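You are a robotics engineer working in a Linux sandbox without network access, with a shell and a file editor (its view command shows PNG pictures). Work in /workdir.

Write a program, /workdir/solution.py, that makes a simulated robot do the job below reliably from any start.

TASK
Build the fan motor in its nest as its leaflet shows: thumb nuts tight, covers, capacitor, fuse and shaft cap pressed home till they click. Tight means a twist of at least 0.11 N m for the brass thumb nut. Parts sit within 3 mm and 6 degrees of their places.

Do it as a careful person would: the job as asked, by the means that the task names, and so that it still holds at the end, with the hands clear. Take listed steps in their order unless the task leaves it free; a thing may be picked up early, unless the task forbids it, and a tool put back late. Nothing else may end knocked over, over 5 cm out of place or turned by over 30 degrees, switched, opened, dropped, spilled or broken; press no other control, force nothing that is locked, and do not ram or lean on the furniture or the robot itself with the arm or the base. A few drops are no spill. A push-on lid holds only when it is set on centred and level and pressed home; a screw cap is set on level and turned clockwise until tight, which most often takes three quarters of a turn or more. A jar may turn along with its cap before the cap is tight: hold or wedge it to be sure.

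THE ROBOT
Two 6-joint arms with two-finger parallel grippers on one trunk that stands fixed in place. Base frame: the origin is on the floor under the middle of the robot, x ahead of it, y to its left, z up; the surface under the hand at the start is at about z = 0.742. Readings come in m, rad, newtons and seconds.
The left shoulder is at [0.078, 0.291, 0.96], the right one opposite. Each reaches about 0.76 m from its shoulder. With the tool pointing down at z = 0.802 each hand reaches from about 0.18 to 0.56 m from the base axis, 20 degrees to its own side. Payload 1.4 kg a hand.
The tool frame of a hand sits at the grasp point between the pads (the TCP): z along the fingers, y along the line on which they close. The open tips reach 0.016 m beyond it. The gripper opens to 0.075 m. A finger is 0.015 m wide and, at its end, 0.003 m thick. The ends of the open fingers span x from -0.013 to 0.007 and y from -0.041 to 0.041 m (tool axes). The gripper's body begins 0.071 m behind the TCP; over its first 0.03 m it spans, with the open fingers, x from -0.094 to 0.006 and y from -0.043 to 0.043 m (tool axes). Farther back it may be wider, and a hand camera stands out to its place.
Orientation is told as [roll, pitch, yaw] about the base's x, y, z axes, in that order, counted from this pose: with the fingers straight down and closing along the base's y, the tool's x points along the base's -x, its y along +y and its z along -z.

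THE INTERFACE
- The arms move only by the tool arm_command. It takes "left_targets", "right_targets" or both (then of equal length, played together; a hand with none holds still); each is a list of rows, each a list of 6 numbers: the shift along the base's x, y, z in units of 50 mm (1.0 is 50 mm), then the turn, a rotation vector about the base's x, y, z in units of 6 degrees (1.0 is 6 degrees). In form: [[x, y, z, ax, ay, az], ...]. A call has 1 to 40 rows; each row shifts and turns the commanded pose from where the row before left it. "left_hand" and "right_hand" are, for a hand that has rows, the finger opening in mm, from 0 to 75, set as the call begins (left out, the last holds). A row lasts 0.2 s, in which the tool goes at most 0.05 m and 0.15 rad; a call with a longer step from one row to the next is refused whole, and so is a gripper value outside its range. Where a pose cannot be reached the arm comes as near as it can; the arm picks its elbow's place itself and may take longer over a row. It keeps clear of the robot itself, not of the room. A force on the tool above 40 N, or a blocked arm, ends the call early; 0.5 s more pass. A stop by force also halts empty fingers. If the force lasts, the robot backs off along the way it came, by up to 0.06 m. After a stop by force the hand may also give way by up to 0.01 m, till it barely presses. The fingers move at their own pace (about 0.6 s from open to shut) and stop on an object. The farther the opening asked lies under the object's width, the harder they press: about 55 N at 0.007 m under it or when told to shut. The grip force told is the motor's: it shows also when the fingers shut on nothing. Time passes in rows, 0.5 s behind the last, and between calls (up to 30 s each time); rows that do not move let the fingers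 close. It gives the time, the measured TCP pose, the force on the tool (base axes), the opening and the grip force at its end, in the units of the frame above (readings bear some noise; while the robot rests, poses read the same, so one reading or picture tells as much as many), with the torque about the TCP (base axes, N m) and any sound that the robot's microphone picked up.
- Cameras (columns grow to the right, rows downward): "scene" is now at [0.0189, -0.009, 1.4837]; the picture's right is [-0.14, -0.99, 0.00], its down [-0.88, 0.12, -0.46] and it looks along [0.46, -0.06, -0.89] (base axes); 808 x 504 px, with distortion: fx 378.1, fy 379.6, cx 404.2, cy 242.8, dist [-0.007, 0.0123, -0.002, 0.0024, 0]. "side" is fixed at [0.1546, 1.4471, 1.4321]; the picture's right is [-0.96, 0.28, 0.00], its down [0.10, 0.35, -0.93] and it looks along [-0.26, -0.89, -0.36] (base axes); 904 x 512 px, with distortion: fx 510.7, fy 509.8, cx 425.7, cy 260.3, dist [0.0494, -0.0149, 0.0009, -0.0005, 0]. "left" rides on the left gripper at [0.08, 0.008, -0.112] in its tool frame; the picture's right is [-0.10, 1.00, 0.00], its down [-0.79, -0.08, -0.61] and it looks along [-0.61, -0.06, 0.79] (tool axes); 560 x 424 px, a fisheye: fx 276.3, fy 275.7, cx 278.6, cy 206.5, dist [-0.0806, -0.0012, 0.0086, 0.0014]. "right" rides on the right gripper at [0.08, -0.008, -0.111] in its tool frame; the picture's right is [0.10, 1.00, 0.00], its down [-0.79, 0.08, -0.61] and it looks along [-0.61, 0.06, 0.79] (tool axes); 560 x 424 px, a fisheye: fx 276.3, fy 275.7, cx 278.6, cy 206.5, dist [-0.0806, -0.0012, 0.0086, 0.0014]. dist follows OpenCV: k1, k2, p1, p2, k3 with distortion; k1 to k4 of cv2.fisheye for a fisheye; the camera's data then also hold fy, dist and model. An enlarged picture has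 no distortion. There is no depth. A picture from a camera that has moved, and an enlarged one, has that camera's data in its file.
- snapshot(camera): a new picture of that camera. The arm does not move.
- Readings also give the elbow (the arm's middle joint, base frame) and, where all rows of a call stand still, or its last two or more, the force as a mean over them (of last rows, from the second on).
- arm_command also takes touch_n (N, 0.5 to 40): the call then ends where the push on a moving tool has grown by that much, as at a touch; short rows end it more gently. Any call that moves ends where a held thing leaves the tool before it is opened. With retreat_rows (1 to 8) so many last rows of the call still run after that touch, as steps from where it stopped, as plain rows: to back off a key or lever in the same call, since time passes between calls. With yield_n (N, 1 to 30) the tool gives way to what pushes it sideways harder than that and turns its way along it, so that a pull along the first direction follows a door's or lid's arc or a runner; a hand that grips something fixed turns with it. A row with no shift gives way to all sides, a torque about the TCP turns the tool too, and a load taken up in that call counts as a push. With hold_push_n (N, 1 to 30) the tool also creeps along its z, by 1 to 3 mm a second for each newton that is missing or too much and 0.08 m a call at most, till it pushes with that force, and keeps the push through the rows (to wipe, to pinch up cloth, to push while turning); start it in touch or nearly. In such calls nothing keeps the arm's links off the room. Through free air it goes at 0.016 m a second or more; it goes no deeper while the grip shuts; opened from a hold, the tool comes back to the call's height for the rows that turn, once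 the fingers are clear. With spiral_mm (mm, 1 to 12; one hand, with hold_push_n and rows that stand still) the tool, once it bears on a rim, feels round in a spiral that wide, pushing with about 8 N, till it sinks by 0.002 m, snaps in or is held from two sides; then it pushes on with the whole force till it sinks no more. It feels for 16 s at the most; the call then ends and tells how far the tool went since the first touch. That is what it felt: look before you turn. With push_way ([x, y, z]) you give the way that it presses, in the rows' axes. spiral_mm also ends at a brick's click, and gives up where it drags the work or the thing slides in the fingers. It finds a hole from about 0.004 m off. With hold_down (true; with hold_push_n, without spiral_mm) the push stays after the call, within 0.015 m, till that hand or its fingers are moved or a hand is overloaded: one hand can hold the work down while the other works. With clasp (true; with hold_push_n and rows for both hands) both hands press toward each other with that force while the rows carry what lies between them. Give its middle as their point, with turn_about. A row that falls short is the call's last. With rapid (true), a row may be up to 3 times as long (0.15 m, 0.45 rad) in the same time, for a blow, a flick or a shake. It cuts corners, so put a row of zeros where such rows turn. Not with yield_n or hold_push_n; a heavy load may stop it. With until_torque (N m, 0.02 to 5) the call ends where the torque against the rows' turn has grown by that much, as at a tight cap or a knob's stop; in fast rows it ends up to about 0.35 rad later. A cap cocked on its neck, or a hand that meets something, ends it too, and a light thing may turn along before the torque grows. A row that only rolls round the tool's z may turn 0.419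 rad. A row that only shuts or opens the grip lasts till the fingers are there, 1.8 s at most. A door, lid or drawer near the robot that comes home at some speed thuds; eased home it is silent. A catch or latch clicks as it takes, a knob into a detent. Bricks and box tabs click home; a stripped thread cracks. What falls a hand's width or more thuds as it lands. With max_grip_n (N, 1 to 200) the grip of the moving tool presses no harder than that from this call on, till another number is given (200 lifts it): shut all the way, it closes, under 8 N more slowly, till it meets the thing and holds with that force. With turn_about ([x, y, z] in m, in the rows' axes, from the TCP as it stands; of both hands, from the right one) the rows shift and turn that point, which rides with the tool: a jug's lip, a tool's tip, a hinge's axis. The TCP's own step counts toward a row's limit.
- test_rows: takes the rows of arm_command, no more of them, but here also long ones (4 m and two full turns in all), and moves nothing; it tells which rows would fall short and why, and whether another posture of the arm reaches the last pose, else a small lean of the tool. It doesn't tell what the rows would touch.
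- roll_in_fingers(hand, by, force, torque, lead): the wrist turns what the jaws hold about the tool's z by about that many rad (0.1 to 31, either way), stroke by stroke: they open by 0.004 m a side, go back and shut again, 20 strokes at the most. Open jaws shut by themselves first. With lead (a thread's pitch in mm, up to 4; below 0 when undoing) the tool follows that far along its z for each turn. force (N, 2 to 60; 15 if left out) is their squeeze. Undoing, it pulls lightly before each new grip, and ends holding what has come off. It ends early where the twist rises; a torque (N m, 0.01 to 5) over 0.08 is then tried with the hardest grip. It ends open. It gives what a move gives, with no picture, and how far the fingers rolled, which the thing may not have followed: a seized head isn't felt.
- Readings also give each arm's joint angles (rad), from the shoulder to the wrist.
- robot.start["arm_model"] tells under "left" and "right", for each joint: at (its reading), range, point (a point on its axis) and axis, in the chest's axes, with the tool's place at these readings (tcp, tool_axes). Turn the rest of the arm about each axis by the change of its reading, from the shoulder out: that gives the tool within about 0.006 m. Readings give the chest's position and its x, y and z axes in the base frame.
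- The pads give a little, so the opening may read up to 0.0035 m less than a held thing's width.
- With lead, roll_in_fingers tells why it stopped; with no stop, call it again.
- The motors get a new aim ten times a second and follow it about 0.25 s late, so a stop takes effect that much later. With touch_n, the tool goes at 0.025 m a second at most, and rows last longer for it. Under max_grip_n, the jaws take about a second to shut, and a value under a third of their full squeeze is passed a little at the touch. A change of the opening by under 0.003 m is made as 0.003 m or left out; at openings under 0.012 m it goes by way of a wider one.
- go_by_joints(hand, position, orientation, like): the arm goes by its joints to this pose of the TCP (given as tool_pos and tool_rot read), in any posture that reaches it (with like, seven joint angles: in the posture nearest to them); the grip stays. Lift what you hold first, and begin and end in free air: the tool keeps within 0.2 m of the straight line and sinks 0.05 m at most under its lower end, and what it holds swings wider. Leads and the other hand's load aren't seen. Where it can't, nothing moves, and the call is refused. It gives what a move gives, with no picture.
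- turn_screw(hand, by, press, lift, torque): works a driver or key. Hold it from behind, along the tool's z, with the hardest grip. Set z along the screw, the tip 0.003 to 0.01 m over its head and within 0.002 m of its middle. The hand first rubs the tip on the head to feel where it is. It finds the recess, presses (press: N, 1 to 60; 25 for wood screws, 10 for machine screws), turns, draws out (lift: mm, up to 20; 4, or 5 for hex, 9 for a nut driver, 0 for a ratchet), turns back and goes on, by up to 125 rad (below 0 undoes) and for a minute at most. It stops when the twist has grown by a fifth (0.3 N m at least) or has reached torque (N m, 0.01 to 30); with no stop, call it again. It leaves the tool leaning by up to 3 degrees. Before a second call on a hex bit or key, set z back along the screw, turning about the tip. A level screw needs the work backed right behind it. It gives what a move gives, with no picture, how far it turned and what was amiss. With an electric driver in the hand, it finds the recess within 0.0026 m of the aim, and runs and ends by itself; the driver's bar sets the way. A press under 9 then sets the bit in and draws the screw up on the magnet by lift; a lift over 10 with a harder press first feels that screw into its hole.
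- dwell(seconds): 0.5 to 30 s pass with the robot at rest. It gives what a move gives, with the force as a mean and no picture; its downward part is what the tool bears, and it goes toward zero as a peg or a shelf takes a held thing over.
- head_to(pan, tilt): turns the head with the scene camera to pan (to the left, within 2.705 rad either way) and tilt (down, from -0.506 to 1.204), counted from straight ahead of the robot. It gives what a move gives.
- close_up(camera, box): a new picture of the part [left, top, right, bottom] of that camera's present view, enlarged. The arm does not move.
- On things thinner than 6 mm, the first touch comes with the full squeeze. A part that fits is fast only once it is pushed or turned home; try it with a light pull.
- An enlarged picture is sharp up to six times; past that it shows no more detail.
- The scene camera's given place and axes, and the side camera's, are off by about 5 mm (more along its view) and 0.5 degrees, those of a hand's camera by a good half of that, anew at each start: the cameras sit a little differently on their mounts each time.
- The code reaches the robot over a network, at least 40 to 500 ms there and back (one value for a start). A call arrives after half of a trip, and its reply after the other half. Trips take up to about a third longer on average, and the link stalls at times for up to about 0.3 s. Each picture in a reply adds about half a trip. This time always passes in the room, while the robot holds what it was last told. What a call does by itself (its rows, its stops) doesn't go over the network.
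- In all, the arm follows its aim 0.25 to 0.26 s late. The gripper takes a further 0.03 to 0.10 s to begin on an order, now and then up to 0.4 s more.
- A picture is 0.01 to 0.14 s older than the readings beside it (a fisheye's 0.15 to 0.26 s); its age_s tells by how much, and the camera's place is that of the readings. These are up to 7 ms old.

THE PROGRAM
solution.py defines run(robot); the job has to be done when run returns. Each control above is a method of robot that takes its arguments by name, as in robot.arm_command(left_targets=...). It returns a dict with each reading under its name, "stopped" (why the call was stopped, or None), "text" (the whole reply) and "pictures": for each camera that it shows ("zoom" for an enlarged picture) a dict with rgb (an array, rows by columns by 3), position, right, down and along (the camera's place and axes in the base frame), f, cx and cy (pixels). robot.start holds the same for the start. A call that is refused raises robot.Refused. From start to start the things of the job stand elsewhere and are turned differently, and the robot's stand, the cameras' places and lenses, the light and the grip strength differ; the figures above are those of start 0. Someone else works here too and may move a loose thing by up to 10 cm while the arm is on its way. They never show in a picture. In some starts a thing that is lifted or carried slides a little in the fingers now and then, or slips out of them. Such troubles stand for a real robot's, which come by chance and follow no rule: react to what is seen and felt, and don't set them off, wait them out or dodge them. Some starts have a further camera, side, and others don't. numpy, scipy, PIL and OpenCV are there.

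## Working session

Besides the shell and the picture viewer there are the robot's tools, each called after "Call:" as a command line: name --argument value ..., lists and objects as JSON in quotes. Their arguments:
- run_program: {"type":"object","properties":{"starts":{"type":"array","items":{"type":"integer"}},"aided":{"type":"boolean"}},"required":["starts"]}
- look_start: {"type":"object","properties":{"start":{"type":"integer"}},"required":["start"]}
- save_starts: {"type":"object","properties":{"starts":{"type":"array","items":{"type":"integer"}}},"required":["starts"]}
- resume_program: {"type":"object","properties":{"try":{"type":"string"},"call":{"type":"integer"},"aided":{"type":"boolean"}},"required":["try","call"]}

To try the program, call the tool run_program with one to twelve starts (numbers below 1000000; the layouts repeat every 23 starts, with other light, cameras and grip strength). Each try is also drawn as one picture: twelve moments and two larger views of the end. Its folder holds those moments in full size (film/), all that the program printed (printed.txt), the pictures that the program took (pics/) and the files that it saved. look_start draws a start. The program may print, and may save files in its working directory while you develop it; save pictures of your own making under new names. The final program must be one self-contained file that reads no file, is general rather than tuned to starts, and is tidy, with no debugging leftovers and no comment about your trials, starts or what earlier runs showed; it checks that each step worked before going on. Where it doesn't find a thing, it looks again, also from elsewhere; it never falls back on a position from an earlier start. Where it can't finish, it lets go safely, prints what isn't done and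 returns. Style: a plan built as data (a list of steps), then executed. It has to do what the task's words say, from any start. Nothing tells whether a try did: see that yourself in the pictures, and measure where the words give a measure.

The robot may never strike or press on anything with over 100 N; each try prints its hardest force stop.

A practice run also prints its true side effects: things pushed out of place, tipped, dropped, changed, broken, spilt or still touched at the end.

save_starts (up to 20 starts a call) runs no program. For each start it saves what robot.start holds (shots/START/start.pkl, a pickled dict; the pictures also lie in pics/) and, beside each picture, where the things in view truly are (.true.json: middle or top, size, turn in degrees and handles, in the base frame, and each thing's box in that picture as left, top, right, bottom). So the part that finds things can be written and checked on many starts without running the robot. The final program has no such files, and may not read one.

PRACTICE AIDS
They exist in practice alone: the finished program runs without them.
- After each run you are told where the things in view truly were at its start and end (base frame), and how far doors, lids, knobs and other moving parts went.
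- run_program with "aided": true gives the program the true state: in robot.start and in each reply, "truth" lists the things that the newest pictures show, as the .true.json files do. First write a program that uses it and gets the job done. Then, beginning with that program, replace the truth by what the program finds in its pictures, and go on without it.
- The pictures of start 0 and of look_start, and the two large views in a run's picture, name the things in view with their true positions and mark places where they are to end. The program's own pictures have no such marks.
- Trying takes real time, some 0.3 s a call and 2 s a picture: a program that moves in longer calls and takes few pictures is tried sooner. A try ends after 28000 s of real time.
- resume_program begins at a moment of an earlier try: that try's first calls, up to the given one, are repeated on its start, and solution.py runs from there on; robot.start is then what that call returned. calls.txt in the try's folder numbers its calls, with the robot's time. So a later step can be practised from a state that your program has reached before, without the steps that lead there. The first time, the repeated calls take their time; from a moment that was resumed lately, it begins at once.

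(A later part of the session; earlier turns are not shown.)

```bash
cd /workdir; cat src/70_skills.py src/72_fitting.py
```

```text
# ---------------------------------------------------------------- taking and setting down

def standoff(kind, grasp):
    """How far back along the fingers the hand is clear of a thing that it is to take."""
    return np.clip(0.03 - carry(inverse(grasp), kind.corners)[:, 2].min(), 0.035, 0.09)


def approach(bench, thing, plan):
    """Brings the open hand over a thing, by sight; tells whether the thing rests as the plan took it to."""
    hand, kind = plan.hand, thing.kind
    back = pose(-UP * standoff(kind, plan.grasp))
    travel(bench, hand, bench.pose(thing) @ plan.grasp @ back, plan.opening)
    for _ in range(3):
        if not bench.recognise(hand, thing):
            return False
        over = bench.pose(thing) @ plan.grasp @ back
        if np.linalg.norm((over - hand.true())[:3, 3]) < 3 * MM:
            break
        hand.settle(hand.line(over, 0.01))
    return True


def take(bench, thing, plan):
    """Grips a thing over which the hand stands, and lifts it."""
    hand, kind = plan.hand, thing.kind
    hand.glide(bench.pose(thing) @ plan.grasp)
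    hand.home_in(PAD, carry(bench.pose(thing) @ plan.grasp, PAD), 1.5 * MM)
    hand.grip(plan.width - kind.squash * MM)
    thing.hidden, thing.home = False, bench.pose(thing)[:3, 3] if thing.home is None else thing.home
    if not (min(kind.jaws) * MM if plan.rough else plan.width) - 7 * MM < hand.width < plan.width + 2 * MM:
        let_go(bench, hand, plan.opening, 0.035)
        raise Trouble(f"the fingers did not close on the {thing.name}")
    held = inverse(hand.true()) @ bench.pose(thing)
    middle = carry(held, kind.middle)
    bench.put(thing, moved(held, [0, -middle[1], 0]), bench.IN_HAND, hand)
    hand.burden = kind.weight, middle
    if kind.squash < 10:
        across = np.r_[held[1, :3], 0]
        thing.strain = np.eye(4) + np.outer(across, across) * ((hand.width + MM) / plan.width - 1)
    hand.settle(hand.line(moved(hand.true(), UP * 0.035), 0.008))
    if not plan.rough:
        bench.check_hold(hand, thing)


def let_go(bench, hand, opening, rise, doubt=spread(0.7, 1)):
    """Opens the fingers and draws the hand straight up."""
    for thing in bench.things:
        if thing.holder is hand:
            bench.put(thing, bench.pose(thing), doubt)
    hand.burden = None
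    hand.send([hand.q + hand.bias(hand.q)] * 2)
    hand.grip(opening)
    hand.glide(moved(hand.true(), UP * rise))


def set_aside(bench, thing, plan, unseen=False):
    """Sets a held thing down on the mat."""
    hand = plan.hand
    goal = plan.tool @ inverse(plan.grasp)
    travel(bench, hand, moved(goal, UP * 0.02) @ inverse(bench.belief[thing]))
    if not unseen:
        bench.belief.loosen(thing, bench.IN_HAND)
        bench.check_hold(hand, thing)
    tool = moved(goal, -UP * MM) @ inverse(bench.belief[thing])
    hand.rub(tool, PAD, 1.5, 0, hand.line(tool, 3 * MM))
    if not unseen and (bench.pose(thing) - goal)[2, 3] > 7 * MM:
        bench.shunned.append(goal[:3, 3])
        hand.glide(moved(hand.true(), UP * 0.03))
        raise Trouble(f"something is in the way where the {thing.name} was to be set down")
    let_go(bench, hand, plan.width + 14 * MM, 0.035)
    bench.put(thing, moved(goal, (bench.pose(thing) - goal)[:3, 3] * [1, 1, 0]), bench.ON_TABLE)


def put_aside(bench, thing, avoid=(), roughest=np.inf):
    """Brings a thing to a roomy place on the mat; tells whether there was a way to."""
    plan = plan_aside(bench, thing, avoid) or plan_rough(bench, thing, avoid, roughest)
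    if plan and approach(bench, thing, plan):
        take(bench, thing, plan)
        set_aside(bench, thing, plan, plan.rough)
        if plan.rough:
            clear_hands(bench)
            bench.survey()
    return plan is not None


def make_room(bench, thing, goals=()):
    """Shifts what keeps the hand from a thing or its goals, or the thing itself, or at last the stand; tells whether it could."""
    def shifted(movable, places, **how):
        others, wanted = hindrances(bench, thing, functools.partial(places, bench, thing, **how), movable)
        return any(put_aside(bench, other, wanted) for other in others)

    parts, everything = bench.loose([thing]), [one for one in bench.present([thing]) if not one.built]
    return (shifted(parts, starts_of) or shifted(parts, ends_of, goals=goals) or put_aside(bench, thing, roughest=6)
            or shifted(everything, starts_of) or shifted(everything, starts_of, rough=True) or put_aside(bench, thing))


def seek(bench, name):
    """The loose thing of a name that is nearest to the nest; the hands' cameras look where the head's cannot."""
    places = [place for kind, place in bench.doubts if kind is KINDS[name]]
    cells = bench.unseen[np.linalg.norm(bench.unseen - bench.pose(bench.nest)[:3, 3], axis=1) < 0.42]
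    while not (thing := bench.nearest_loose(name)):
        if not places and not len(cells):
            raise Trouble(f"no {name} is in sight")
        place = places.pop() if places else cells[cKDTree(cells).query_ball_point(cells, 0.1, return_length=True).argmax()]
        cells = cells[np.linalg.norm(cells - place, axis=1) > 0.12]
        hand = min(bench.hands, key=lambda one: np.linalg.norm(one.base - place))
        with tolerated():
            travel(bench, hand, vantage(bench, hand, place, 0.28, 0, -0.6))
            for found in bench.search(Survey(hand.picture(place[None], 0.14)), [(gripper(hand.width)[:3], hand.true())]):
                found.hidden = True
    return thing


def fetch(bench, name, goals):
    """Gets a thing of a name into a hand, so that it can be brought to one of its goals; gives it and the plan for that."""
    thing = seek(bench, name)
    for _ in range(9):
        plan = plan_carry(bench, thing, goals)
        if plan is None:
            if not make_room(bench, thing, goals):
                raise Trouble(f"no grasp brings the {name} to its place")
            thing = seek(bench, name)
        elif approach(bench, thing, plan):
            take(bench, thing, plan)
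            if plan.final:
                plan = plan_held(bench, thing, goals)
            if plan.final:
                return thing, plan
            set_aside(bench, thing, plan)
    raise Trouble(f"the {name} was taken up too often")


def clear_hands(bench):
    """Puts down what the hands hold and takes them out of the way."""
    for thing in bench.present():
        hand = thing.holder
        for unseen in (False, False, True):
            if thing.holder and hand.width > min(thing.kind.jaws) * MM / 2:
                with tolerated():
                    set_aside(bench, thing, plan_held(bench, thing), unseen)
        if thing.holder and hand.width <= min(thing.kind.jaws) * MM / 2:
            thing.holder, thing.lost, hand.burden = None, True, None
    for hand in bench.hands:
        park(bench, hand)


# ---------------------------------------------------------------- fitting a part

class Fitting:
    """A held part on its way down into its seat."""

    OFFSETS = np.array([(0, 0), (0, 0), (1.3, 0), (-1.3, 0), (0, 1), (0, -1), (2.4, 0), (-2.4, 0), (1.2, 1.2), (-1.2, -1.2),
                        (1.2, -1.2), (-1.2, 1.2)]) * MM

    def __init__(self, bench, thing, step, plan):
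        self.bench, self.thing, self.step, self.plan, self.hand = bench, thing, step, plan, plan.hand
        self.goal = plan.tool @ inverse(plan.grasp)
        self.seat = pose(carry(bench.pose(bench.nest), np.array(step.seat) * MM), turn_onto(self.goal[:3, 2], UP) @ self.goal[:3, :3])
        self.drops = self.goal[2, 3] > self.seat[2, 3] + 2 * MM
        self.leans = angle_between(self.goal[:3, 2], UP) > 2.5 * DEG
        self.guide = bench.last_built(step.guide)
        self.widest = min(0.45 * thing.kind.bulk.half.min(), 7 * MM)

    @property
    def point(self):
        return self.bench.belief[self.thing][:3, 3]

    def foot(self):
        return self.bench.pose(self.thing)[:3, 3]

    def height(self):
        return self.foot()[2] - TABLE_Z

    def proud(self):
        """How far the part is over its seat."""
        return self.foot()[2] - self.seat[2, 3]

    def target(self, height, guided=False):
        """The place of the part's foot at a height over the table; if guided, on the axis of the part that it meets."""
        place = np.r_[self.goal[:2, 3], TABLE_Z + height]
        if guided and self.guide is not self.bench.nest:
            place[:2] = carry(self.bench.pose(self.guide), UP * self.guide.kind.height)[:2]
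        return place

    def tool(self, place):
        return pose(place, self.goal[:3, :3]) @ inverse(self.bench.belief[self.thing])

    def look(self, place):
        bench = self.bench
        bench.orient(self.hand)
        bench.belief.loosen(self.thing, bench.IN_HAND / 9)
        bench.check_hold(self.hand, self.thing, [place - UP * 0.015])
        bench.study(self.hand, bench.view, self.guide)

    def line_up(self, height):
        for _ in range(4):
            self.look(self.target(height, True))
            over = self.target(height + 8 * MM, True)
            if clearance(gripper(self.hand.width), self.tool(self.goal[:3, 3]), self.bench.obstacles(), 0) < -4 * MM:
                raise Trouble(f"the {self.thing.name} has moved in the fingers")
            tilt = np.linalg.norm(vector_of(self.bench.pose(self.thing) @ inverse(self.goal)))
            if np.linalg.norm((self.foot() - over) * [1, 1, 0.5]) < 3.5 * MM and tilt < 2 * DEG:
                break
            self.hand.settle(self.hand.line(self.tool(over), 0.01))

    def enter(self, gate, depth, guided):
        """Rubs the part about on the rim of a gate until it sinks in, or is caught in the middle."""
        hand, extra, trail = self.hand, np.zeros(3), []
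        sight = spin(2, heading(self.foot() - hand.camera()[:3, 3]))[:, :2]
        lead = hand.line(self.tool(self.target(gate - MM, guided)), 3 * MM)
        for k, offset in enumerate(np.tile(self.OFFSETS, (2, 1))):
            place = self.target(gate - MM, guided) + sight @ offset
            hand.rub(self.tool(place + extra), self.point, 1.2 + 0.05 * k, min((2 + k) * MM, self.widest), lead)
            self.look(place)
            aside = np.linalg.norm((self.foot() - self.target(gate, guided))[:2])
            trail.append(self.foot())
            caught = k > 2 and aside < 1.5 * MM and np.ptp(trail[-3:], axis=0).max() < 0.5 * MM and self.height() < gate + MM
            if caught or aside < 4 * MM and self.height() < gate - depth:
                return
            if aside < 4 * MM or self.height() > gate + MM:
                lead, extra = (), np.clip(extra + (place - self.foot()) * [0.5, 0.5, 0], -4 * MM, 4 * MM)
            else:
                over = self.tool(self.target(gate + 8 * MM, guided))
                hand.glide(moved(hand.true(), UP * (gate + 8 * MM - self.height())))
                lead = [*hand.line(over, 3 * MM), *hand.line(self.tool(place), 3 * MM, over)]
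        raise Trouble(f"the {self.thing.name} does not go in")

    def lower(self, height, force):
        """Lets the part down to a height, where it bears on what it meets."""
        tool = self.tool(self.target(height))
        self.hand.rub(tool, self.point, force, force * 2 * MM, self.hand.line(tool, 3 * MM))

    def run(self):
        gates, end = np.array(self.step.gates) * MM, self.goal[2, 3] - TABLE_Z
        top = max(self.step.top * MM, end)
        travel(self.bench, self.hand, self.tool(self.target(top + 12 * MM, True)))
        try:
            self.line_up(top)
            for k, gate in enumerate(gates[gates > end + 2 * MM]):
                self.enter(gate, min(self.step.lead * MM, gate - end) / 2, k == 0)
            self.lower(end, 0 if self.drops else 2)
        except Trouble:
            self.hand.glide(moved(self.hand.true(), UP * max(0, top + 12 * MM - self.height())))
            raise

    def inspect(self):
        """Looks at the part once it is let go; tells how far over its seat it is, and how much it leans."""
        bench, hand, thing = self.bench, self.hand, self.thing
        hand.settle([hand.q])
        bench.orient(hand)
        bench.put(thing, self.seat, spread((0.8, 0.8, 2), (2, 2, 1)))
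        if not bench.look(hand, thing, doubt=spread(3, 6)):
            thing.lost = True
            raise Trouble(f"the {thing.name} is not in its seat")
        return self.proud(), angle_between(bench.pose(thing)[:3, 2], UP)

    def thumb(self, most):
        """Presses on the part, which was let go, with the fingertips."""
        bench, hand, turn = self.bench, self.hand, self.plan.tool[:3, :3]
        opening, height = np.array(self.thing.kind.thumb) * MM
        tip = FINGERTIPS[np.argmin(FINGERTIPS @ turn[2])]
        touch = pose(carry(bench.pose(self.thing), UP * height) - turn @ tip, turn)
        if np.linalg.norm((touch - hand.true())[:3, 3]) > 0.05:
            travel(bench, hand, moved(touch, UP * 0.06), self.plan.opening)
        hand.settle(hand.line(moved(touch, UP * 8 * MM), 0.008))
        hand.grip(opening)
        bench.orient(hand)
        hand.sounds = ""
        hand.rub(touch, tip, 1.5, 0, hand.line(touch, 3 * MM))
        self.press(touch, tip, most)
        hand.grip(self.plan.opening)
        hand.glide(moved(touch, UP * 0.02))

    def press(self, tool, point, most):
        """Pushes a point of the tool down ever harder, until there is a click; then eases off."""
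        hand, force = self.hand, 0
        while force < most and not hand.clicked():
            force = 0 if hand.push(tool, point, np.linspace(force, force + 4, 4)[1:]) else force + 4
            if not force:
                break
        hand.push(tool, point, np.linspace(force, 0, 4))
        self.thing.clicked |= hand.clicked()
```

```bash
cd /workdir; cat src/75_screw.py src/90_plan.py; cat dev/harness.py
```

```text
# ---------------------------------------------------------------- screwing a nut down

TIGHT = 0.125       # N m
THREAD_PITCH = 0.8 * MM
NUT_OPENING = 26 * MM
STROKE_STEP = 7.5 * DEG
BRIEF_SHAKE = np.array([1.5, 1.5, -1.3, -1.3, 1, 1, -0.6, -0.6, 0])


def widest_stroke(bench, nut, seat):
    """The hand that can turn a nut farthest in one go, its pose at the stroke's start, and the stroke's angle."""
    grasps, yaws = grasps_of(nut.kind), np.arange(np.pi, -np.pi, -STROKE_STEP / 2)
    obstacles = bench.obstacles([nut])
    obstacles = obstacles[(obstacles[:, 2] > seat[2] + 2 * MM) & (np.linalg.norm((obstacles[:, :3] - seat)[:, :2], axis=1) > 4 * MM)]
    best = -np.inf, None, None, 0
    for hand, lean in itertools.product(bench.hands, range(17)):
        tools = np.array([pose(seat, spin(2, heading(seat - hand.base) + yaw)) @ grasps.tools[33 + lean] for yaw in yaws])
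        reached = hand.reaches(np.array([tools, pose(UP * 0.03) @ tools]), 0.08).all(0)
        gaps = np.array([ok and clearance(gripper(NUT_OPENING), tool, obstacles, 0.005) for ok, tool in zip(reached, tools)])
        for least, risk in ((4 * MM, 0), (1.5 * MM, 0.4)):
            for run in np.split(np.arange(len(gaps)), np.nonzero(np.diff(gaps > least))[0] + 1):
                run = run[max(0, len(run) - 49) // 2:][:49]
                merit = np.log(len(run)) - 0.02 * lean - 0.25 * (hand is not nut.fitting.hand) - risk
                if gaps[run[0]] > least and len(run) > 4 and merit > best[0]:
                    best = merit, hand, tools[run[0]], (len(run) - 1) * STROKE_STEP / 2
    if best[1] is None:
        raise Trouble("no hand can turn the nut")
    return best[1:]


def turn_nut(hand, start, seat, sweep, angle):
    """Strokes a nut clockwise by an angle, or till the fingers slip on it; gives the twist that it then bears."""
    def arc(end, step):
        return hand.joints(np.array([motion(np.r_[0, 0, 0, -UP * turn], seat) @ start for turn in np.linspace(0, end, round(end / step) + 1)]))

    def stroke(opening, legs):
        """Turns leg by leg, opens and goes back; gives the twist after each leg, or nothing if the hold was bad."""
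        twists = []
        for _ in range(3):
            if np.linalg.norm((hand.true() - start)[:3, 3]) > 4 * MM:
                hand.settle(whole[:1])
        for leg in legs:
            if hand.move(leg, opening) or abs(hand.width - max(opening, 17 * MM)) > 2 * MM:
                break
            twists.append(hand.wrench[5])
        back = whole[np.abs(whole - hand.q).sum(1).argmin()::-1]
        hand.settle([*[hand.aim - hand.bias(hand.aim)] * len(legs[:3]), *back], NUT_OPENING, BRIEF_SHAKE)
        return twists

    whole, steps, firm = arc(sweep, STROKE_STEP), arc(min(sweep, 32 * DEG), 4 * DEG)[:, None], 0
    for _ in range(int(angle / sweep) + 1):
        twists = stroke(0, [whole])
        if not twists:
            return 0
        firm = firm + 1 if twists[0] > 0.09 else 0
        if firm == 2:
            break
    idle, loaded = stroke(NUT_OPENING, steps[::2])[1:], stroke(0, steps)[3:]
    return np.mean(loaded) - np.mean(idle) if idle and loaded else 0


def screw_down(bench, nut, seat):
    """Turns a nut until it is tight, and sees between whiles how far it has gone down."""
    hand, start, sweep = widest_stroke(bench, nut, seat)
    over, twist = moved(start, UP * 0.024), 0
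    travel(bench, hand, over, NUT_OPENING)
    for _ in range(8):
        bench.orient(hand)
        bench.belief.loosen(nut, spread((0.1, 0.1, 3), 0.3))
        if not bench.look(hand, nut, doubt=spread((0.5, 0.5, 3), 2)):
            raise Trouble("the nut is not on its post")
        height = bench.pose(nut)[2, 3] - seat[2]
        if twist > TIGHT and height < 1.5 * MM:
            return
        hand.settle(hand.line(start, 6 * MM))
        twist = turn_nut(hand, start, seat, sweep, 2 * np.pi * (max(height, 0) / THREAD_PITCH + 2))
        lifted = moved(hand.true(), UP * (over - hand.true())[2, 3])
        hand.settle([*hand.line(lifted, 6 * MM), *hand.line(over, 0.01, lifted)])
    raise Trouble("the nut does not come tight")


# ---------------------------------------------------------------- the plan

@dataclass
class Look:
    """Map the table from the head, with the hands out of sight."""

    def __str__(self):
        return "find the nest and the parts"

    def do(self, bench):
        for hand in bench.hands:
            hand.move([hand.rest])
        bench.survey()


@dataclass
class Calibrate:
    """Learn an arm's errors from a few views of the nest."""
    side: str

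    def __str__(self):
        return f"find the {self.side} hand's true place"

    def do(self, bench):
        calibrate(bench, next(hand for hand in bench.hands if hand.side == self.side))


@dataclass
class Place:
    """Fetch a part and set it into its seat."""
    part: str
    seat: tuple             # where its foot ends, in the nest's frame (mm)
    gates: tuple            # heights of its foot at which it has to find a way in (mm)
    guide: str = "nest"     # what it meets at the first gate
    over: float = 0.0       # the height of what it must be lifted over, if that is above the first gate (mm)
    drops: tuple = (0,)     # how far over its seat it may be let go, where the fingers cannot follow (mm)
    tilts: tuple = (0,)     # how far it may lean about the nest's y when let go, to keep the fingers off the posts (deg)
    lead: float = 4.0       # how far it slips into a gate without being pushed (mm)
    tight: bool = False     # whether it has to be pushed in

    def __str__(self):
        return f"set the {self.part} in"

    @property
    def top(self):
        return max(self.over, self.gates[0])

    def goals(self, bench):
        seat, half = bench.pose(bench.nest) @ pose(np.array(self.seat) * MM), KINDS[self.part].bulk.half[0]
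        return [(seat @ pose(UP * (drop * MM + half * abs(tilt) * DEG), spin(1, tilt * DEG)),
                 (self.top - self.seat[2] - drop + 14) * MM, drop / 3 + abs(tilt) / 2) for drop in self.drops for tilt in self.tilts]

    def do(self, bench):
        thing, plan = fetch(bench, self.part, self.goals(bench))
        plan.hand.sounds = ""
        fitting = thing.fitting = Fitting(bench, thing, self, plan)
        fitting.run()
        if self.tight and not (fitting.drops or fitting.leans):
            fitting.press(fitting.tool(fitting.seat[:3, 3]), fitting.point, 24)
        let_go(bench, plan.hand, plan.opening, 0.025)
        height, lean = fitting.inspect()
        if not thing.clicked and (height > (12 if self.tight else 2.5) * MM or lean > 5 * DEG):
            raise Trouble(f"the {self.part} does not sit right")
        thing.built = True
        bench.built.append(thing)


@dataclass
class Gather:
    """Bring the parts nearer that the motor would shut off once it is built up."""

    def __str__(self):
        return "gather the parts behind the nest"

    @staticmethod
    def shut_off(bench, thing):
        places = [step for step in PLAN if isinstance(step, Place)]
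        turn = max(k for k, step in enumerate(places) if step.part == thing.name)
        motor = np.vstack([carry(bench.pose(bench.nest), KINDS[step.part].skin + np.array(step.seat) * MM) for step in places[:turn + 1]])
        obstacles = np.r_[bench.obstacles(bench.loose()), np.c_[motor, np.full(len(motor), 6 * MM)]]
        return not easiest(sum(starts_of(bench, thing, obstacles), []))

    def do(self, bench):
        for _ in range(8):
            if not any(self.shut_off(bench, thing) and make_room(bench, thing) for thing in bench.loose()):
                break


@dataclass
class PutBack:
    """Return the wooden stand, unturned, if it had to make way."""

    def __str__(self):
        return "put the stand back"

    def do(self, bench):
        home = bench.stand.home
        if home is not None and np.linalg.norm((T := bench.pose(seek(bench, "stand")))[:3, 3] - home) > 15 * MM:
            set_aside(bench, *fetch(bench, "stand", [(pose(home, T[:3, :3]), 0.035, 0)]))


@dataclass
class Press:
    """Press a part home, if it is not yet: till it clicks or, if it has no catch, till it is seen to be down."""
    part: str
    clicks: bool = True

    def __str__(self):
        return f"press the {self.part} home"

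    def do(self, bench):
        thing = bench.last_built(self.part)
        for most in (28, 32, 36):
            if thing.clicked or not self.clicks and thing.fitting.proud() < 1.5 * MM:
                return
            thing.fitting.thumb(most)
            thing.fitting.inspect()
        if thing.fitting.proud() > 2.5 * MM and not thing.clicked:
            raise Trouble(f"the {self.part} does not go home")
        if self.clicks and not thing.clicked:
            print(f"The {self.part} is seen to be down, but no click was heard.")


@dataclass
class Screw:
    """Screw the nut that was set on last down tight."""
    seat: tuple

    def __str__(self):
        return "screw the thumb nut tight"

    def do(self, bench):
        screw_down(bench, bench.last_built("nut"), carry(bench.pose(bench.nest), np.array(self.seat) * MM))


TRIES = 7
SHAFT_TOP = 149.3
PLAN = [
    Look(), Calibrate("left"), Calibrate("right"),
    Place("fuse", (-66, 0, 13), (17,), tilts=(0, -4, -8), tight=True), Press("fuse"),
    Place("capacitor", (66, 0, 13), (17,), tilts=(0, 4, 8), tight=True), Press("capacitor"),
    Place("bush", (0, 0, 13), (23.1,), lead=1.2, tight=True), Press("bush", clicks=False),
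    Place("felt ring", (0, 0, 13), (33,), drops=(10, 14)),
    Place("black cover", (0, 0, 13), (29,), "felt ring", drops=(0, 3, 6, 10), tight=True), Press("black cover"),
    Place("spacer", (0, 0, 35.5), (38,), "black cover"),
    Gather(),
    Place("stator", (0, 0, 38), (88,)),
    Place("rotor", (0, 0, 14.3), (47.5,), "spacer", over=80),
    Place("spacer", (0, 0, 70), (SHAFT_TOP,), "rotor", drops=(0, 4, 8)),
    Place("shield", (0, 0, 68), (133.5, 100), "rotor"),
    *(step for x, y in POSTS for step in (Place("nut", (x, y, 92.3), (100,)), Screw((x, y, 86.8)))),
    Place("bush", (0, 0, 86.8), (SHAFT_TOP,), "rotor", tight=True), Press("bush", clicks=False),
    Place("felt ring", (0, 0, 86.8), (106.8,), "rotor", over=SHAFT_TOP, drops=(10, 14)),
    Place("blue cover", (0, 0, 86.8), (128.8, 102.8), "rotor", over=SHAFT_TOP, drops=(0, 3, 6, 10), tight=True),
    Press("blue cover"),
    Place("shaft cap", (0, 0, 130.5), (SHAFT_TOP,), "rotor", tight=True), Press("shaft cap"),
    PutBack(),
]


def perform(bench, step):
    """Does a step, with a fresh look at the table after each mishap; tells whether it worked."""
    for _ in range(TRIES):
        with tolerated():
            step.do(bench)
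            return True
        with tolerated():
            clear_hands(bench)
            bench.survey()
    return False


def run(robot):
    bench = Bench(robot, [step.part for step in PLAN if isinstance(step, Place)])
    for k, step in enumerate(PLAN):
        if not perform(bench, step):
            print("Not done:", "; ".join(map(str, PLAN[k:])))
            break
    with tolerated():
        clear_hands(bench)
"""dev harness: logging, overlays, state pickles"""
import sys,os,pickle,io,types,traceback,time
sys.path.insert(0,'/workdir/dev')
import numpy as np,cv2
np.set_printoptions(precision=1,suppress=True,linewidth=200)
C=types.ModuleType('core');sys.modules['core']=C
_src=open('/workdir/dev/core.py').read();open('core_used.py','w').write(_src);exec(compile(_src,os.path.abspath('core_used.py'),'exec'),C.__dict__)
from core import *
G=types.SimpleNamespace(n=0,t=0,B=None,R=None,truth=None,on=True,hook=None)
LOG=open('log.txt','w',buffering=1)
def log(*a): print(G.n,'%.0fs'%G.t,*a,file=LOG)
class Proxy:
    def __init__(s,r): s._r=r;s.start=r.start;s.Refused=r.Refused
    def __getattr__(s,k):
        f=getattr(s._r,k)
        def g(**kw):
            G.n+=1;r=f(**kw);G.t=r.get('time_s',G.t);G.last=r
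            if r.get('truth'):G.truth=r['truth']
            if r.get('stopped'):log('STOPPED',r['stopped'])
            for line in r.get('text','').split('\n'):
                if line and not line.startswith(('left','right','chest','head pan','time_s','stopped','stops so far')) and k!='close_up':log('TEXT',line[:260])
            return r
        return g
class P(pickle.Pickler):
    def persistent_id(s,o):
        if isinstance(o,Proxy):return 'robot'
        if isinstance(o,C.Kind):return next(k for k,v in {**KINDS,'nest':NEST}.items() if v is o)
        if isinstance(o,C.View):return 'none'
class U(pickle.Unpickler):
    def persistent_load(s,k): return G.R if k=='robot' else None if k=='none' else {**KINDS,'nest':NEST}[k]
def save(tag,*st):
    with open(f'state_{tag}_{G.n}.pkl','wb') as f:P(f).dump((G.n,G.B,st))
def load(path):
    G.n,G.B,st=U(open(path,'rb')).load()
    for t in G.B.things:
        if t.strain is None:t.strain=np.eye(4)
    for h in G.B.hands:h.__dict__.setdefault('sounds','')
    G.B.__dict__.setdefault('frame',(808,504));G.B.__dict__.setdefault('shunned',[])
    if not hasattr(G.B,'built'):
        G.B.built=[t for t in G.B.things if t.built]
        for t in G.B.things:t.clicked=False;t.fitting=None
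    return st
def rel(T):
    N=G.B.pose(G.B.nest);L=inverse(N)@T;p=L[:3,3]/MM;p[2]=(T[2,3]-TABLE_Z)/MM
    return 'at %s tilt %s yaw %.1f'%(p,np.degrees(L[:2,2]),np.degrees(np.arctan2(L[1,0],L[0,0])))
def held(h): return next((t for t in G.B.things if t.holder is h),None) if G.B else None
def wrapm(cls,name,after=None,before=None):
    f=getattr(cls,name)
    def g(*a,**k):
        x=before(*a,**k) if before else None
        r=f(*a,**k)
        if after:after(r,x,*a,**k)
        return r
    setattr(cls,name,g)
def a_send(r,x,h,aims,*a,**k):
    if G.B is None or G.B.nest.lost:return
    t=held(h);who=[f.name for f in traceback.extract_stack()[:-2] if f.name not in('g','move','send')][-2:]
    log(' ',h.side[0],'.'.join(who),len(aims),rel(G.B.pose(t)) if t else 'tcp %s'%(h.true()[:3,3]/MM),'F',h.wrench[:3],'w%.1f g%.0f'%(h.width/MM,h.squeeze),'Tz%.2f'%h.wrench[5] if 'stroke' in who else '')
wrapm(C.Hand,'send',a_send)
NL=open('nudge.txt','w',buffering=1)
def a_nudge(r,x,h,point,shift): print(*np.round(np.r_[x[0]*1e3,(x[1]-x[0])*1e3,(h.aim-x[0])*1e3,(h.q-x[0])*1e3,h.bias(h.q)*1e3,shift*1e3,(carry(h.true(),point)-carry(h.true(x[0]),point))*1e3,h.wrench[2]],2),file=NL)
wrapm(C.Hand,'nudge',a_nudge,lambda h,*a:(h.q,h.aim))
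def a_fit(r,x,*a,**k): G.fit=r
wrapm(C.View,'fit',a_fit)
def a_study(r,x,B,h,V,t,*a,**k):
    f=G.fit;tw=twist_of(f.motion,f.about)
    log('   see',t.name,'ok' if r else 'NO','sup %.2f n%d'%(f.support,f.count),'d',tw[:3]/MM,tw[3:]/DEG,rel(B.pose(t)) if t is not B.nest else '')
    if not hasattr(V,'im'):V.im=(255*(V.rgb/255.)**.75).astype(np.uint8);pickle.dump((dict(rgb=None,f=V.f,cx=V.centre[0],cy=V.centre[1]),V.camera,h.true(),h.width,t.name,x),open(f'v_{G.n}.pkl','wb'));cv2.imwrite(f'raw_{G.n}.png',V.rgb[...,::-1])
    cam=V.camera;V.camera=h.camera()
    Pt,_=V.edges(B.bodies(B.group(t)),B.in_the_way(h,V,t),8)
    for u in V.project(Pt):cv2.circle(V.im,tuple(int(round(x*16)) for x in u),18,((255,0,255) if t.holder else (0,255,255)) if r else (255,0,0),-1,cv2.LINE_AA,4)
    V.camera=cam;cv2.imwrite(f'look_{G.n}.jpg',V.im[::-1,::-1,::-1])
wrapm(C.Bench,'study',a_study,lambda B,h,V,t,*a,**k:B.pose(t))
def a_plan(p,x,B,t,*a,**k):
    pit=lambda T:np.arctan2(-T[2,0],-T[2,2])/DEG
    log('PLAN',t.name,p and '%s pitch %.0f>%.0f final %s cost %.1f open %.0f goal %s'%(p.hand.side,pit(B.pose(t)@p.grasp),pit(p.tool),p.final,p.cost,p.opening/MM,rel(p.goal)))
wrapm(C,'plan_carry',a_plan);wrapm(C,'plan_held',a_plan);wrapm(C,'plan_aside',a_plan);wrapm(C,'plan_rough',a_plan)
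def a_way(r,x,V,k,T,m=0):
    if m:log('   marks',[float(round(V.marked(k,T@motion(np.r_[0,0,0,np.pi*j/2,0,0],k.middle)),1)) for j in range(4)],'FLIP'*(r is not T))
wrapm(C.View,'right_way_round',a_way)
C.print=lambda *a:log('PRINT',*a)
wrapm(C.Bench,'recognise',lambda r,x,B,h,t:r or log('OTHERWISE',t.name,rel(B.pose(t))))
def a_over(S,x,B):
    G.S=S;cv2.imwrite(f'over_{G.n}.png',S.view.rgb[...,::-1])
wrapm(C.Bench,'overview',a_over)
def a_survey(r,x,B,*a,**k):
    G.B=B;log('SURVEY lost',[t.name for t in B.things if t.lost])
    V=G.S.view;im=V.rgb.copy()
    for u in V.project(V.edges(B.bodies(B.present()),(),4)[0]):cv2.circle(im,tuple(int(round(x*16)) for x in u),10,(255,0,255),-1,cv2.LINE_AA,4)
    cv2.imwrite(f'survey_{G.n}.jpg',im[...,::-1])
wrapm(C.Bench,'survey',a_survey)
wrapm(C.Bench,'aim_camera',lambda r,x,B,h:log('mount',r,'%.2f'%G.fit.support,twist_of(G.fit.motion,G.fit.about)*1e3))
def a_cal(r,x,B,h): log('offsets',h.side,h.error()*1e3,'trim',h.trim*1e3)
wrapm(C,'calibrate',a_cal)
wrapm(C,'turn_nut',lambda r,x,h,st,se,sw,an:log('TWIST %.3f sweep %.0f lean %.0f asked %.1f turns'%(r,sw/DEG,angle_between(st[:3,2],-UP)/DEG,an/6.28)))
wrapm(C,'fetch',lambda r,x,*a,**k:save('f%02d'%G.k,*r))
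def go(robot,steps,state=None,extra=None,fix=None,tries=2):
    C.TRIES=tries
    G.R=Proxy(robot);k=-1;skip=None
    try:
        if state:
            import glob
            st=load(sorted(glob.glob(f'/workdir/runs/{state[0]}*/state_*_{state[1]}.pkl'))[-1])
            if st:
                f=C.fetch
                def once(*a,**kw): C.fetch=f;return st
                C.fetch=once
            if fix:fix(G.B)
        else: G.B=C.Bench(G.R,[s.part for s in PLAN if isinstance(s,Place)])
        for k in steps:
            G.k=k
            if k==skip:continue
            if C.fetch.__name__!='once':save('s%02d'%k)
            log('==== STEP',k,PLAN[k])
            if not C.perform(G.B,PLAN[k]):
                print('GAVE UP at',k,PLAN[k],'call',G.n)
                if k not in(3,4,5,6,13,19,27,30):return
                skip=k+1 if k in(3,5) else None
        save('s%02d'%(k+1))
        if extra:extra(G.B)
        print('done',G.n,'calls')
    except Exception as e:
        log(traceback.format_exc());print('FAIL at call',G.n,repr(e)[:200])
```

```bash
cd /workdir
ls runs | tail -12; cat dev/l.sh; bash dev/l.sh 033_start25 385 440 | cut -c1-170
```

```text
032_start32
032_start46
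032_start57
033_start25
033_start26
033_start27
033_start28
033_start55
033_start59
033_start63
033_start80
tmp
#!/bin/bash
# l.sh RUN from to [grep -v pattern]
awk -v a=$2 -v b=$3 '$1+0>=a && $1+0<=b && $1~/^[0-9]+$/' /workdir/runs/$1*/log.txt | grep -Ev "${4:-zzzz}" | sed -E 's/^([0-9]+) [0-9]+s +/\1 /; s/ +/ /g; s/\[ /[/g; s/ \]/]/g; s/-0\. /0 /g; s/-0\.\]/0]/g; s/\. / /g; s/\.\]/]/g' | cut -c1-150
385 r take.settle 20 at [-173.6 57.6 26.2] tilt [-0.2 0.3] yaw 124.8 F [2.2 2.6 -5.7] w68.9 g52 
386 see stator ok sup 0.85 n258 d [0.6 1.9 0.8] [0.1 0 0.2] at [-174.6 59.4 27] tilt [-0.1 0.3] yaw 125.0
386 PLAN stator right pitch 24>24 final True cost 2.2 open 75 goal at [0 0 38] tilt [0 0] yaw 90.0
387 r travel.settle 28 at [-0.7 -0.5 102.6] tilt [-0.2 0.1] yaw 89.9 F [2 1.8 -4.9] w68.9 g52 
388 see nest ok sup 0.87 n434 d [1.9 0.1 0.4] [0.1 -0.3 0] 
389 see stator ok sup 0.81 n264 d [0 0 0] [-0.1 0 0] at [-1.8 -1.7 102.3] tilt [-0.1 0.4] yaw 89.9
389 see nest ok sup 0.86 n433 d [-0.1 -0.1 0.3] [0 0 0.1] 
390 r line_up.settle 16 at [-0.5 -1.9 97] tilt [0 0.2] yaw 90.2 F [1 -0.1 -6.1] w68.9 g52 
391 see nest ok sup 0.85 n418 d [0.5 -0.5 -0.2] [0 0 -0.1] 
392 see stator ok sup 0.83 n264 d [0 0 0] [0 0 0] at [-1.2 -1.8 97.3] tilt [0 0.2] yaw 90.3
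392 see nest ok sup 0.84 n431 d [-0.2 -0.1 0.3] [0 0 0] 
393 r enter.rub 19 at [-1.1 -5.4 87.3] tilt [0.1 0.8] yaw 89.9 F [0.2 0.1 -6] w68.9 g52 
394 see nest ok sup 0.85 n375 d [-0.1 -0.1 -0.3] [0 0 0] 
395 see stator ok sup 0.83 n265 d [0 0 0] [0 0 0] at [-1 -5.3 87.6] tilt [0.1 0.8] yaw 89.9
395 see nest ok sup 0.84 n418 d [-0.2 -0.1 0.3] [0 0 0] 
396 r enter.glide 4 at [-1.1 -8.2 89.9] tilt [0.3 1.5] yaw 89.9 F [-1 -0.6 -6.4] w68.9 g52 
397 r enter.rub 23 at [-0.3 -3.5 86.7] tilt [0.1 0.4] yaw 89.8 F [0.7 -0.2 -5.9] w68.9 g52 
398 see nest ok sup 0.85 n377 d [-0.1 0.3 -0.4] [0.1 0 -0.1] 
399 see stator ok sup 0.84 n268 d [0.1 0.1 0] [0.2 -0.2 0] at [0 -3.5 87.1] tilt [0.1 0.2] yaw 89.8
399 see nest ok sup 0.83 n422 d [-0.2 -0.1 0.3] [0 0 0] 
400 r enter.rub 15 at [0.3 -0.8 81.6] tilt [0.1 1] yaw 89.9 F [1.9 1.6 -5.3] w68.9 g52 
401 see nest ok sup 0.85 n364 d [0.7 -0.1 0.4] [0.1 -0.1 -0.1] 
402 see stator ok sup 0.83 n268 d [0 0 0] [0 -0.1 0] at [-0.2 -1.1 81.2] tilt [0.1 1] yaw 90.0
402 see nest ok sup 0.83 n417 d [-0.2 -0.2 0.3] [0 0 0] 
403 r lower.rub 30 at [-0.2 -0.9 38] tilt [-0.1 -0.1] yaw 89.9 F [0.2 0.6 -5.6] w68.9 g52 
404 r do.let_go 2 tcp [504.9 -33.3 828.1] F [1.8 1.1 -3.6] w68.9 g52 
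405 r let_go.grip 2 tcp [504 -33.4 827.8] F [0.1 0.2 -1.2] w75.0 g0 
406 r let_go.glide 8 tcp [500.9 -33.2 851.2] F [2.4 1.2 -0.4] w75.0 g0 
407 r inspect.settle 16 tcp [498.3 -32.9 853.6] F [0.6 0 -0.8] w75.0 g0 
408 see nest ok sup 0.78 n374 d [-0.6 0.3 -1.1] [0 0 0] 
409 see stator ok sup 0.77 n283 d [-0.9 -0.3 -0.1] [-0.1 0.3 0] at [-0.4 -0.8 37.8] tilt [0.1 0.2] yaw 90.0
409 ==== STEP 15 set the rotor in
409 PLAN rotor right pitch 44>44 final True cost 4.2 open 22 goal at [0 0 14.3] tilt [0 0] yaw -0.0
410 r travel.settle 26 tcp [624.9 -85.1 873] F [1.4 1.4 -0.7] w21.8 g0 
411 see rotor ok sup 0.73 n161 d [1.8 -2.6 -0.1] [0 -0.2 -0.1] at [135.7 93 0] tilt [0 -0.1] yaw 45.0
412 r approach.settle 16 tcp [627 -83 872.8] F [0 0.8 0.6] w21.8 g0 
413 see rotor ok sup 0.73 n161 d [0 0.6 0] [-0.1 -0.1 0] at [135.6 93.2 0] tilt [-0.1 -0.1] yaw 45.0
414 r take.glide 18 tcp [666.7 -63.3 832.8] F [-3.4 -1.7 0.1] w21.8 g0 
415 r home_in.nudge 2 tcp [668.9 -60.6 832] F [0.2 -0.2 1] w21.8 g0 
416 r home_in.nudge 2 tcp [664.8 -60.9 825.3] F [-1.5 -0.5 0.7] w21.8 g0 
417 r home_in.nudge 2 tcp [666.4 -61.6 825.3] F [1.4 0.5 -0.1] w21.8 g0 
418 r take.grip 2 tcp [667.2 -61.8 825.7] F [-0.2 0 1] w7.3 g52 
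419 r take.settle 20 at [135.6 90.7 32.8] tilt [-0.2 0.4] yaw 45.0 F [-0.8 -0.1 -2.9] w7.3 g52 
420 see rotor ok sup 0.64 n127 d [2 0.9 1.1] [0.5 -0.2 0] at [136.1 93.1 33.9] tilt [0 -0.1] yaw 44.9
420 PLAN rotor right pitch 44>44 final True cost 1.0 open 14 goal at [0 0 14.3] tilt [0 0] yaw 60.0
421 r travel.settle 26 at [1.1 3.5 93] tilt [-0.2 -0.1] yaw 59.9 F [-0.5 0.6 -2.5] w7.3 g52 
422 see nest ok sup 0.75 n402 d [2.4 -0.8 -0.2] [-0.1 -0.4 -0.2] 
423 see rotor ok sup 0.65 n96 d [0.2 0.4 0.2] [-0.1 -0.1 0] at [-0.9 2.9 93.3] tilt [-0.1 0.2] yaw 60.1
423 see spacer ok sup 0.77 n16 d [0.1 -0.1 -0.4] [0 0 0] at [0.4 0 36] tilt [0 0.4] yaw 30.0
424 r line_up.settle 16 at [0.3 1.2 89.2] tilt [0 -0.2] yaw 59.9 F [0.2 0.3 -2.8] w7.3 g52 
425 see nest ok sup 0.74 n416 d [0 0 0.2] [0 -0.1 -0.1] 
426 see rotor ok sup 0.62 n110 d [0.4 0.5 -0.3] [-0.5 0.4 0] at [0.3 1.1 88.7] tilt [0 0.5] yaw 60.0
426 see spacer ok sup 0.70 n10 d [0.1 0 0] [0 0 0] at [0.5 0.1 36] tilt [0 0.4] yaw 30.0
427 r enter.rub 30 at [-1 -4.3 42.4] tilt [0.2 0.9] yaw 59.9 F [0.8 -0.3 -2.4] w7.3 g52 
428 see nest ok sup 0.76 n402 d [-0.2 1.1 0] [0.2 -0.2 0] 
429 see rotor ok sup 0.63 n93 d [-0.4 -0.6 -0.1] [0.3 -0.3 0] at [-0.1 -5.1 42.3] tilt [0.2 0.6] yaw 59.8
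429 see spacer NO sup 0.00 n0 d [0 0 0] [0 0 0] at [0.5 0.1 36] tilt [0 0.4] yaw 30.0
430 r enter.glide 5 at [-1.7 -8.4 49.1] tilt [0.3 1.4] yaw 59.9 F [1.2 0.6 -3.7] w7.3 g52 
431 r enter.rub 23 at [-1.3 -5.1 42.1] tilt [0.2 1] yaw 59.9 F [1.4 0.2 -2.3] w7.3 g52 
432 see nest ok sup 0.76 n406 d [0.3 -0.1 -0.3] [0 -0.1 -0.2] 
433 see rotor ok sup 0.60 n93 d [-0.1 -0.1 0.1] [0 -0.1 0] at [-1.6 -5.3 42.5] tilt [0.2 1] yaw 59.9
433 see spacer NO sup 0.00 n0 d [0 0 0] [0 0 0] at [0.5 0.1 36] tilt [0 0.4] yaw 30.0
434 r enter.glide 5 at [-2.7 -8.5 48.1] tilt [0.3 1.6] yaw 60.1 F [-0.5 -0.5 -2.8] w7.3 g52 
435 r enter.rub 23 at [-1.3 -4.2 40.8] tilt [0.3 1.2] yaw 59.8 F [0.7 -0.3 -2.4] w7.3 g53 
436 see nest ok sup 0.76 n415 d [-0.2 0.6 0] [0.1 -0.1 -0.1] 
437 see rotor ok sup 0.61 n91 d [0 -0.1 0] [-0.1 0.1 0] at [-0.7 -4.7 40.8] tilt [0.4 1.4] yaw 59.8
437 see spacer NO sup 0.00 n0 d [0 0 0] [0 0 0] at [0.5 0.1 36] tilt [0 0.4] yaw 30.0
438 r enter.glide 5 at [-1.2 -7.9 48.5] tilt [0.1 2] yaw 59.9 F [-0.3 -0.1 -3.1] w7.3 g52 
439 r enter.rub 22 at [-0.9 -5.7 42.4] tilt [0.3 0.8] yaw 59.8 F [-0.9 0.6 -3] w7.3 g52 
440 see nest ok sup 0.77 n403 d [-0.1 0.4 -0.3] [0 -0.1 0] 
```

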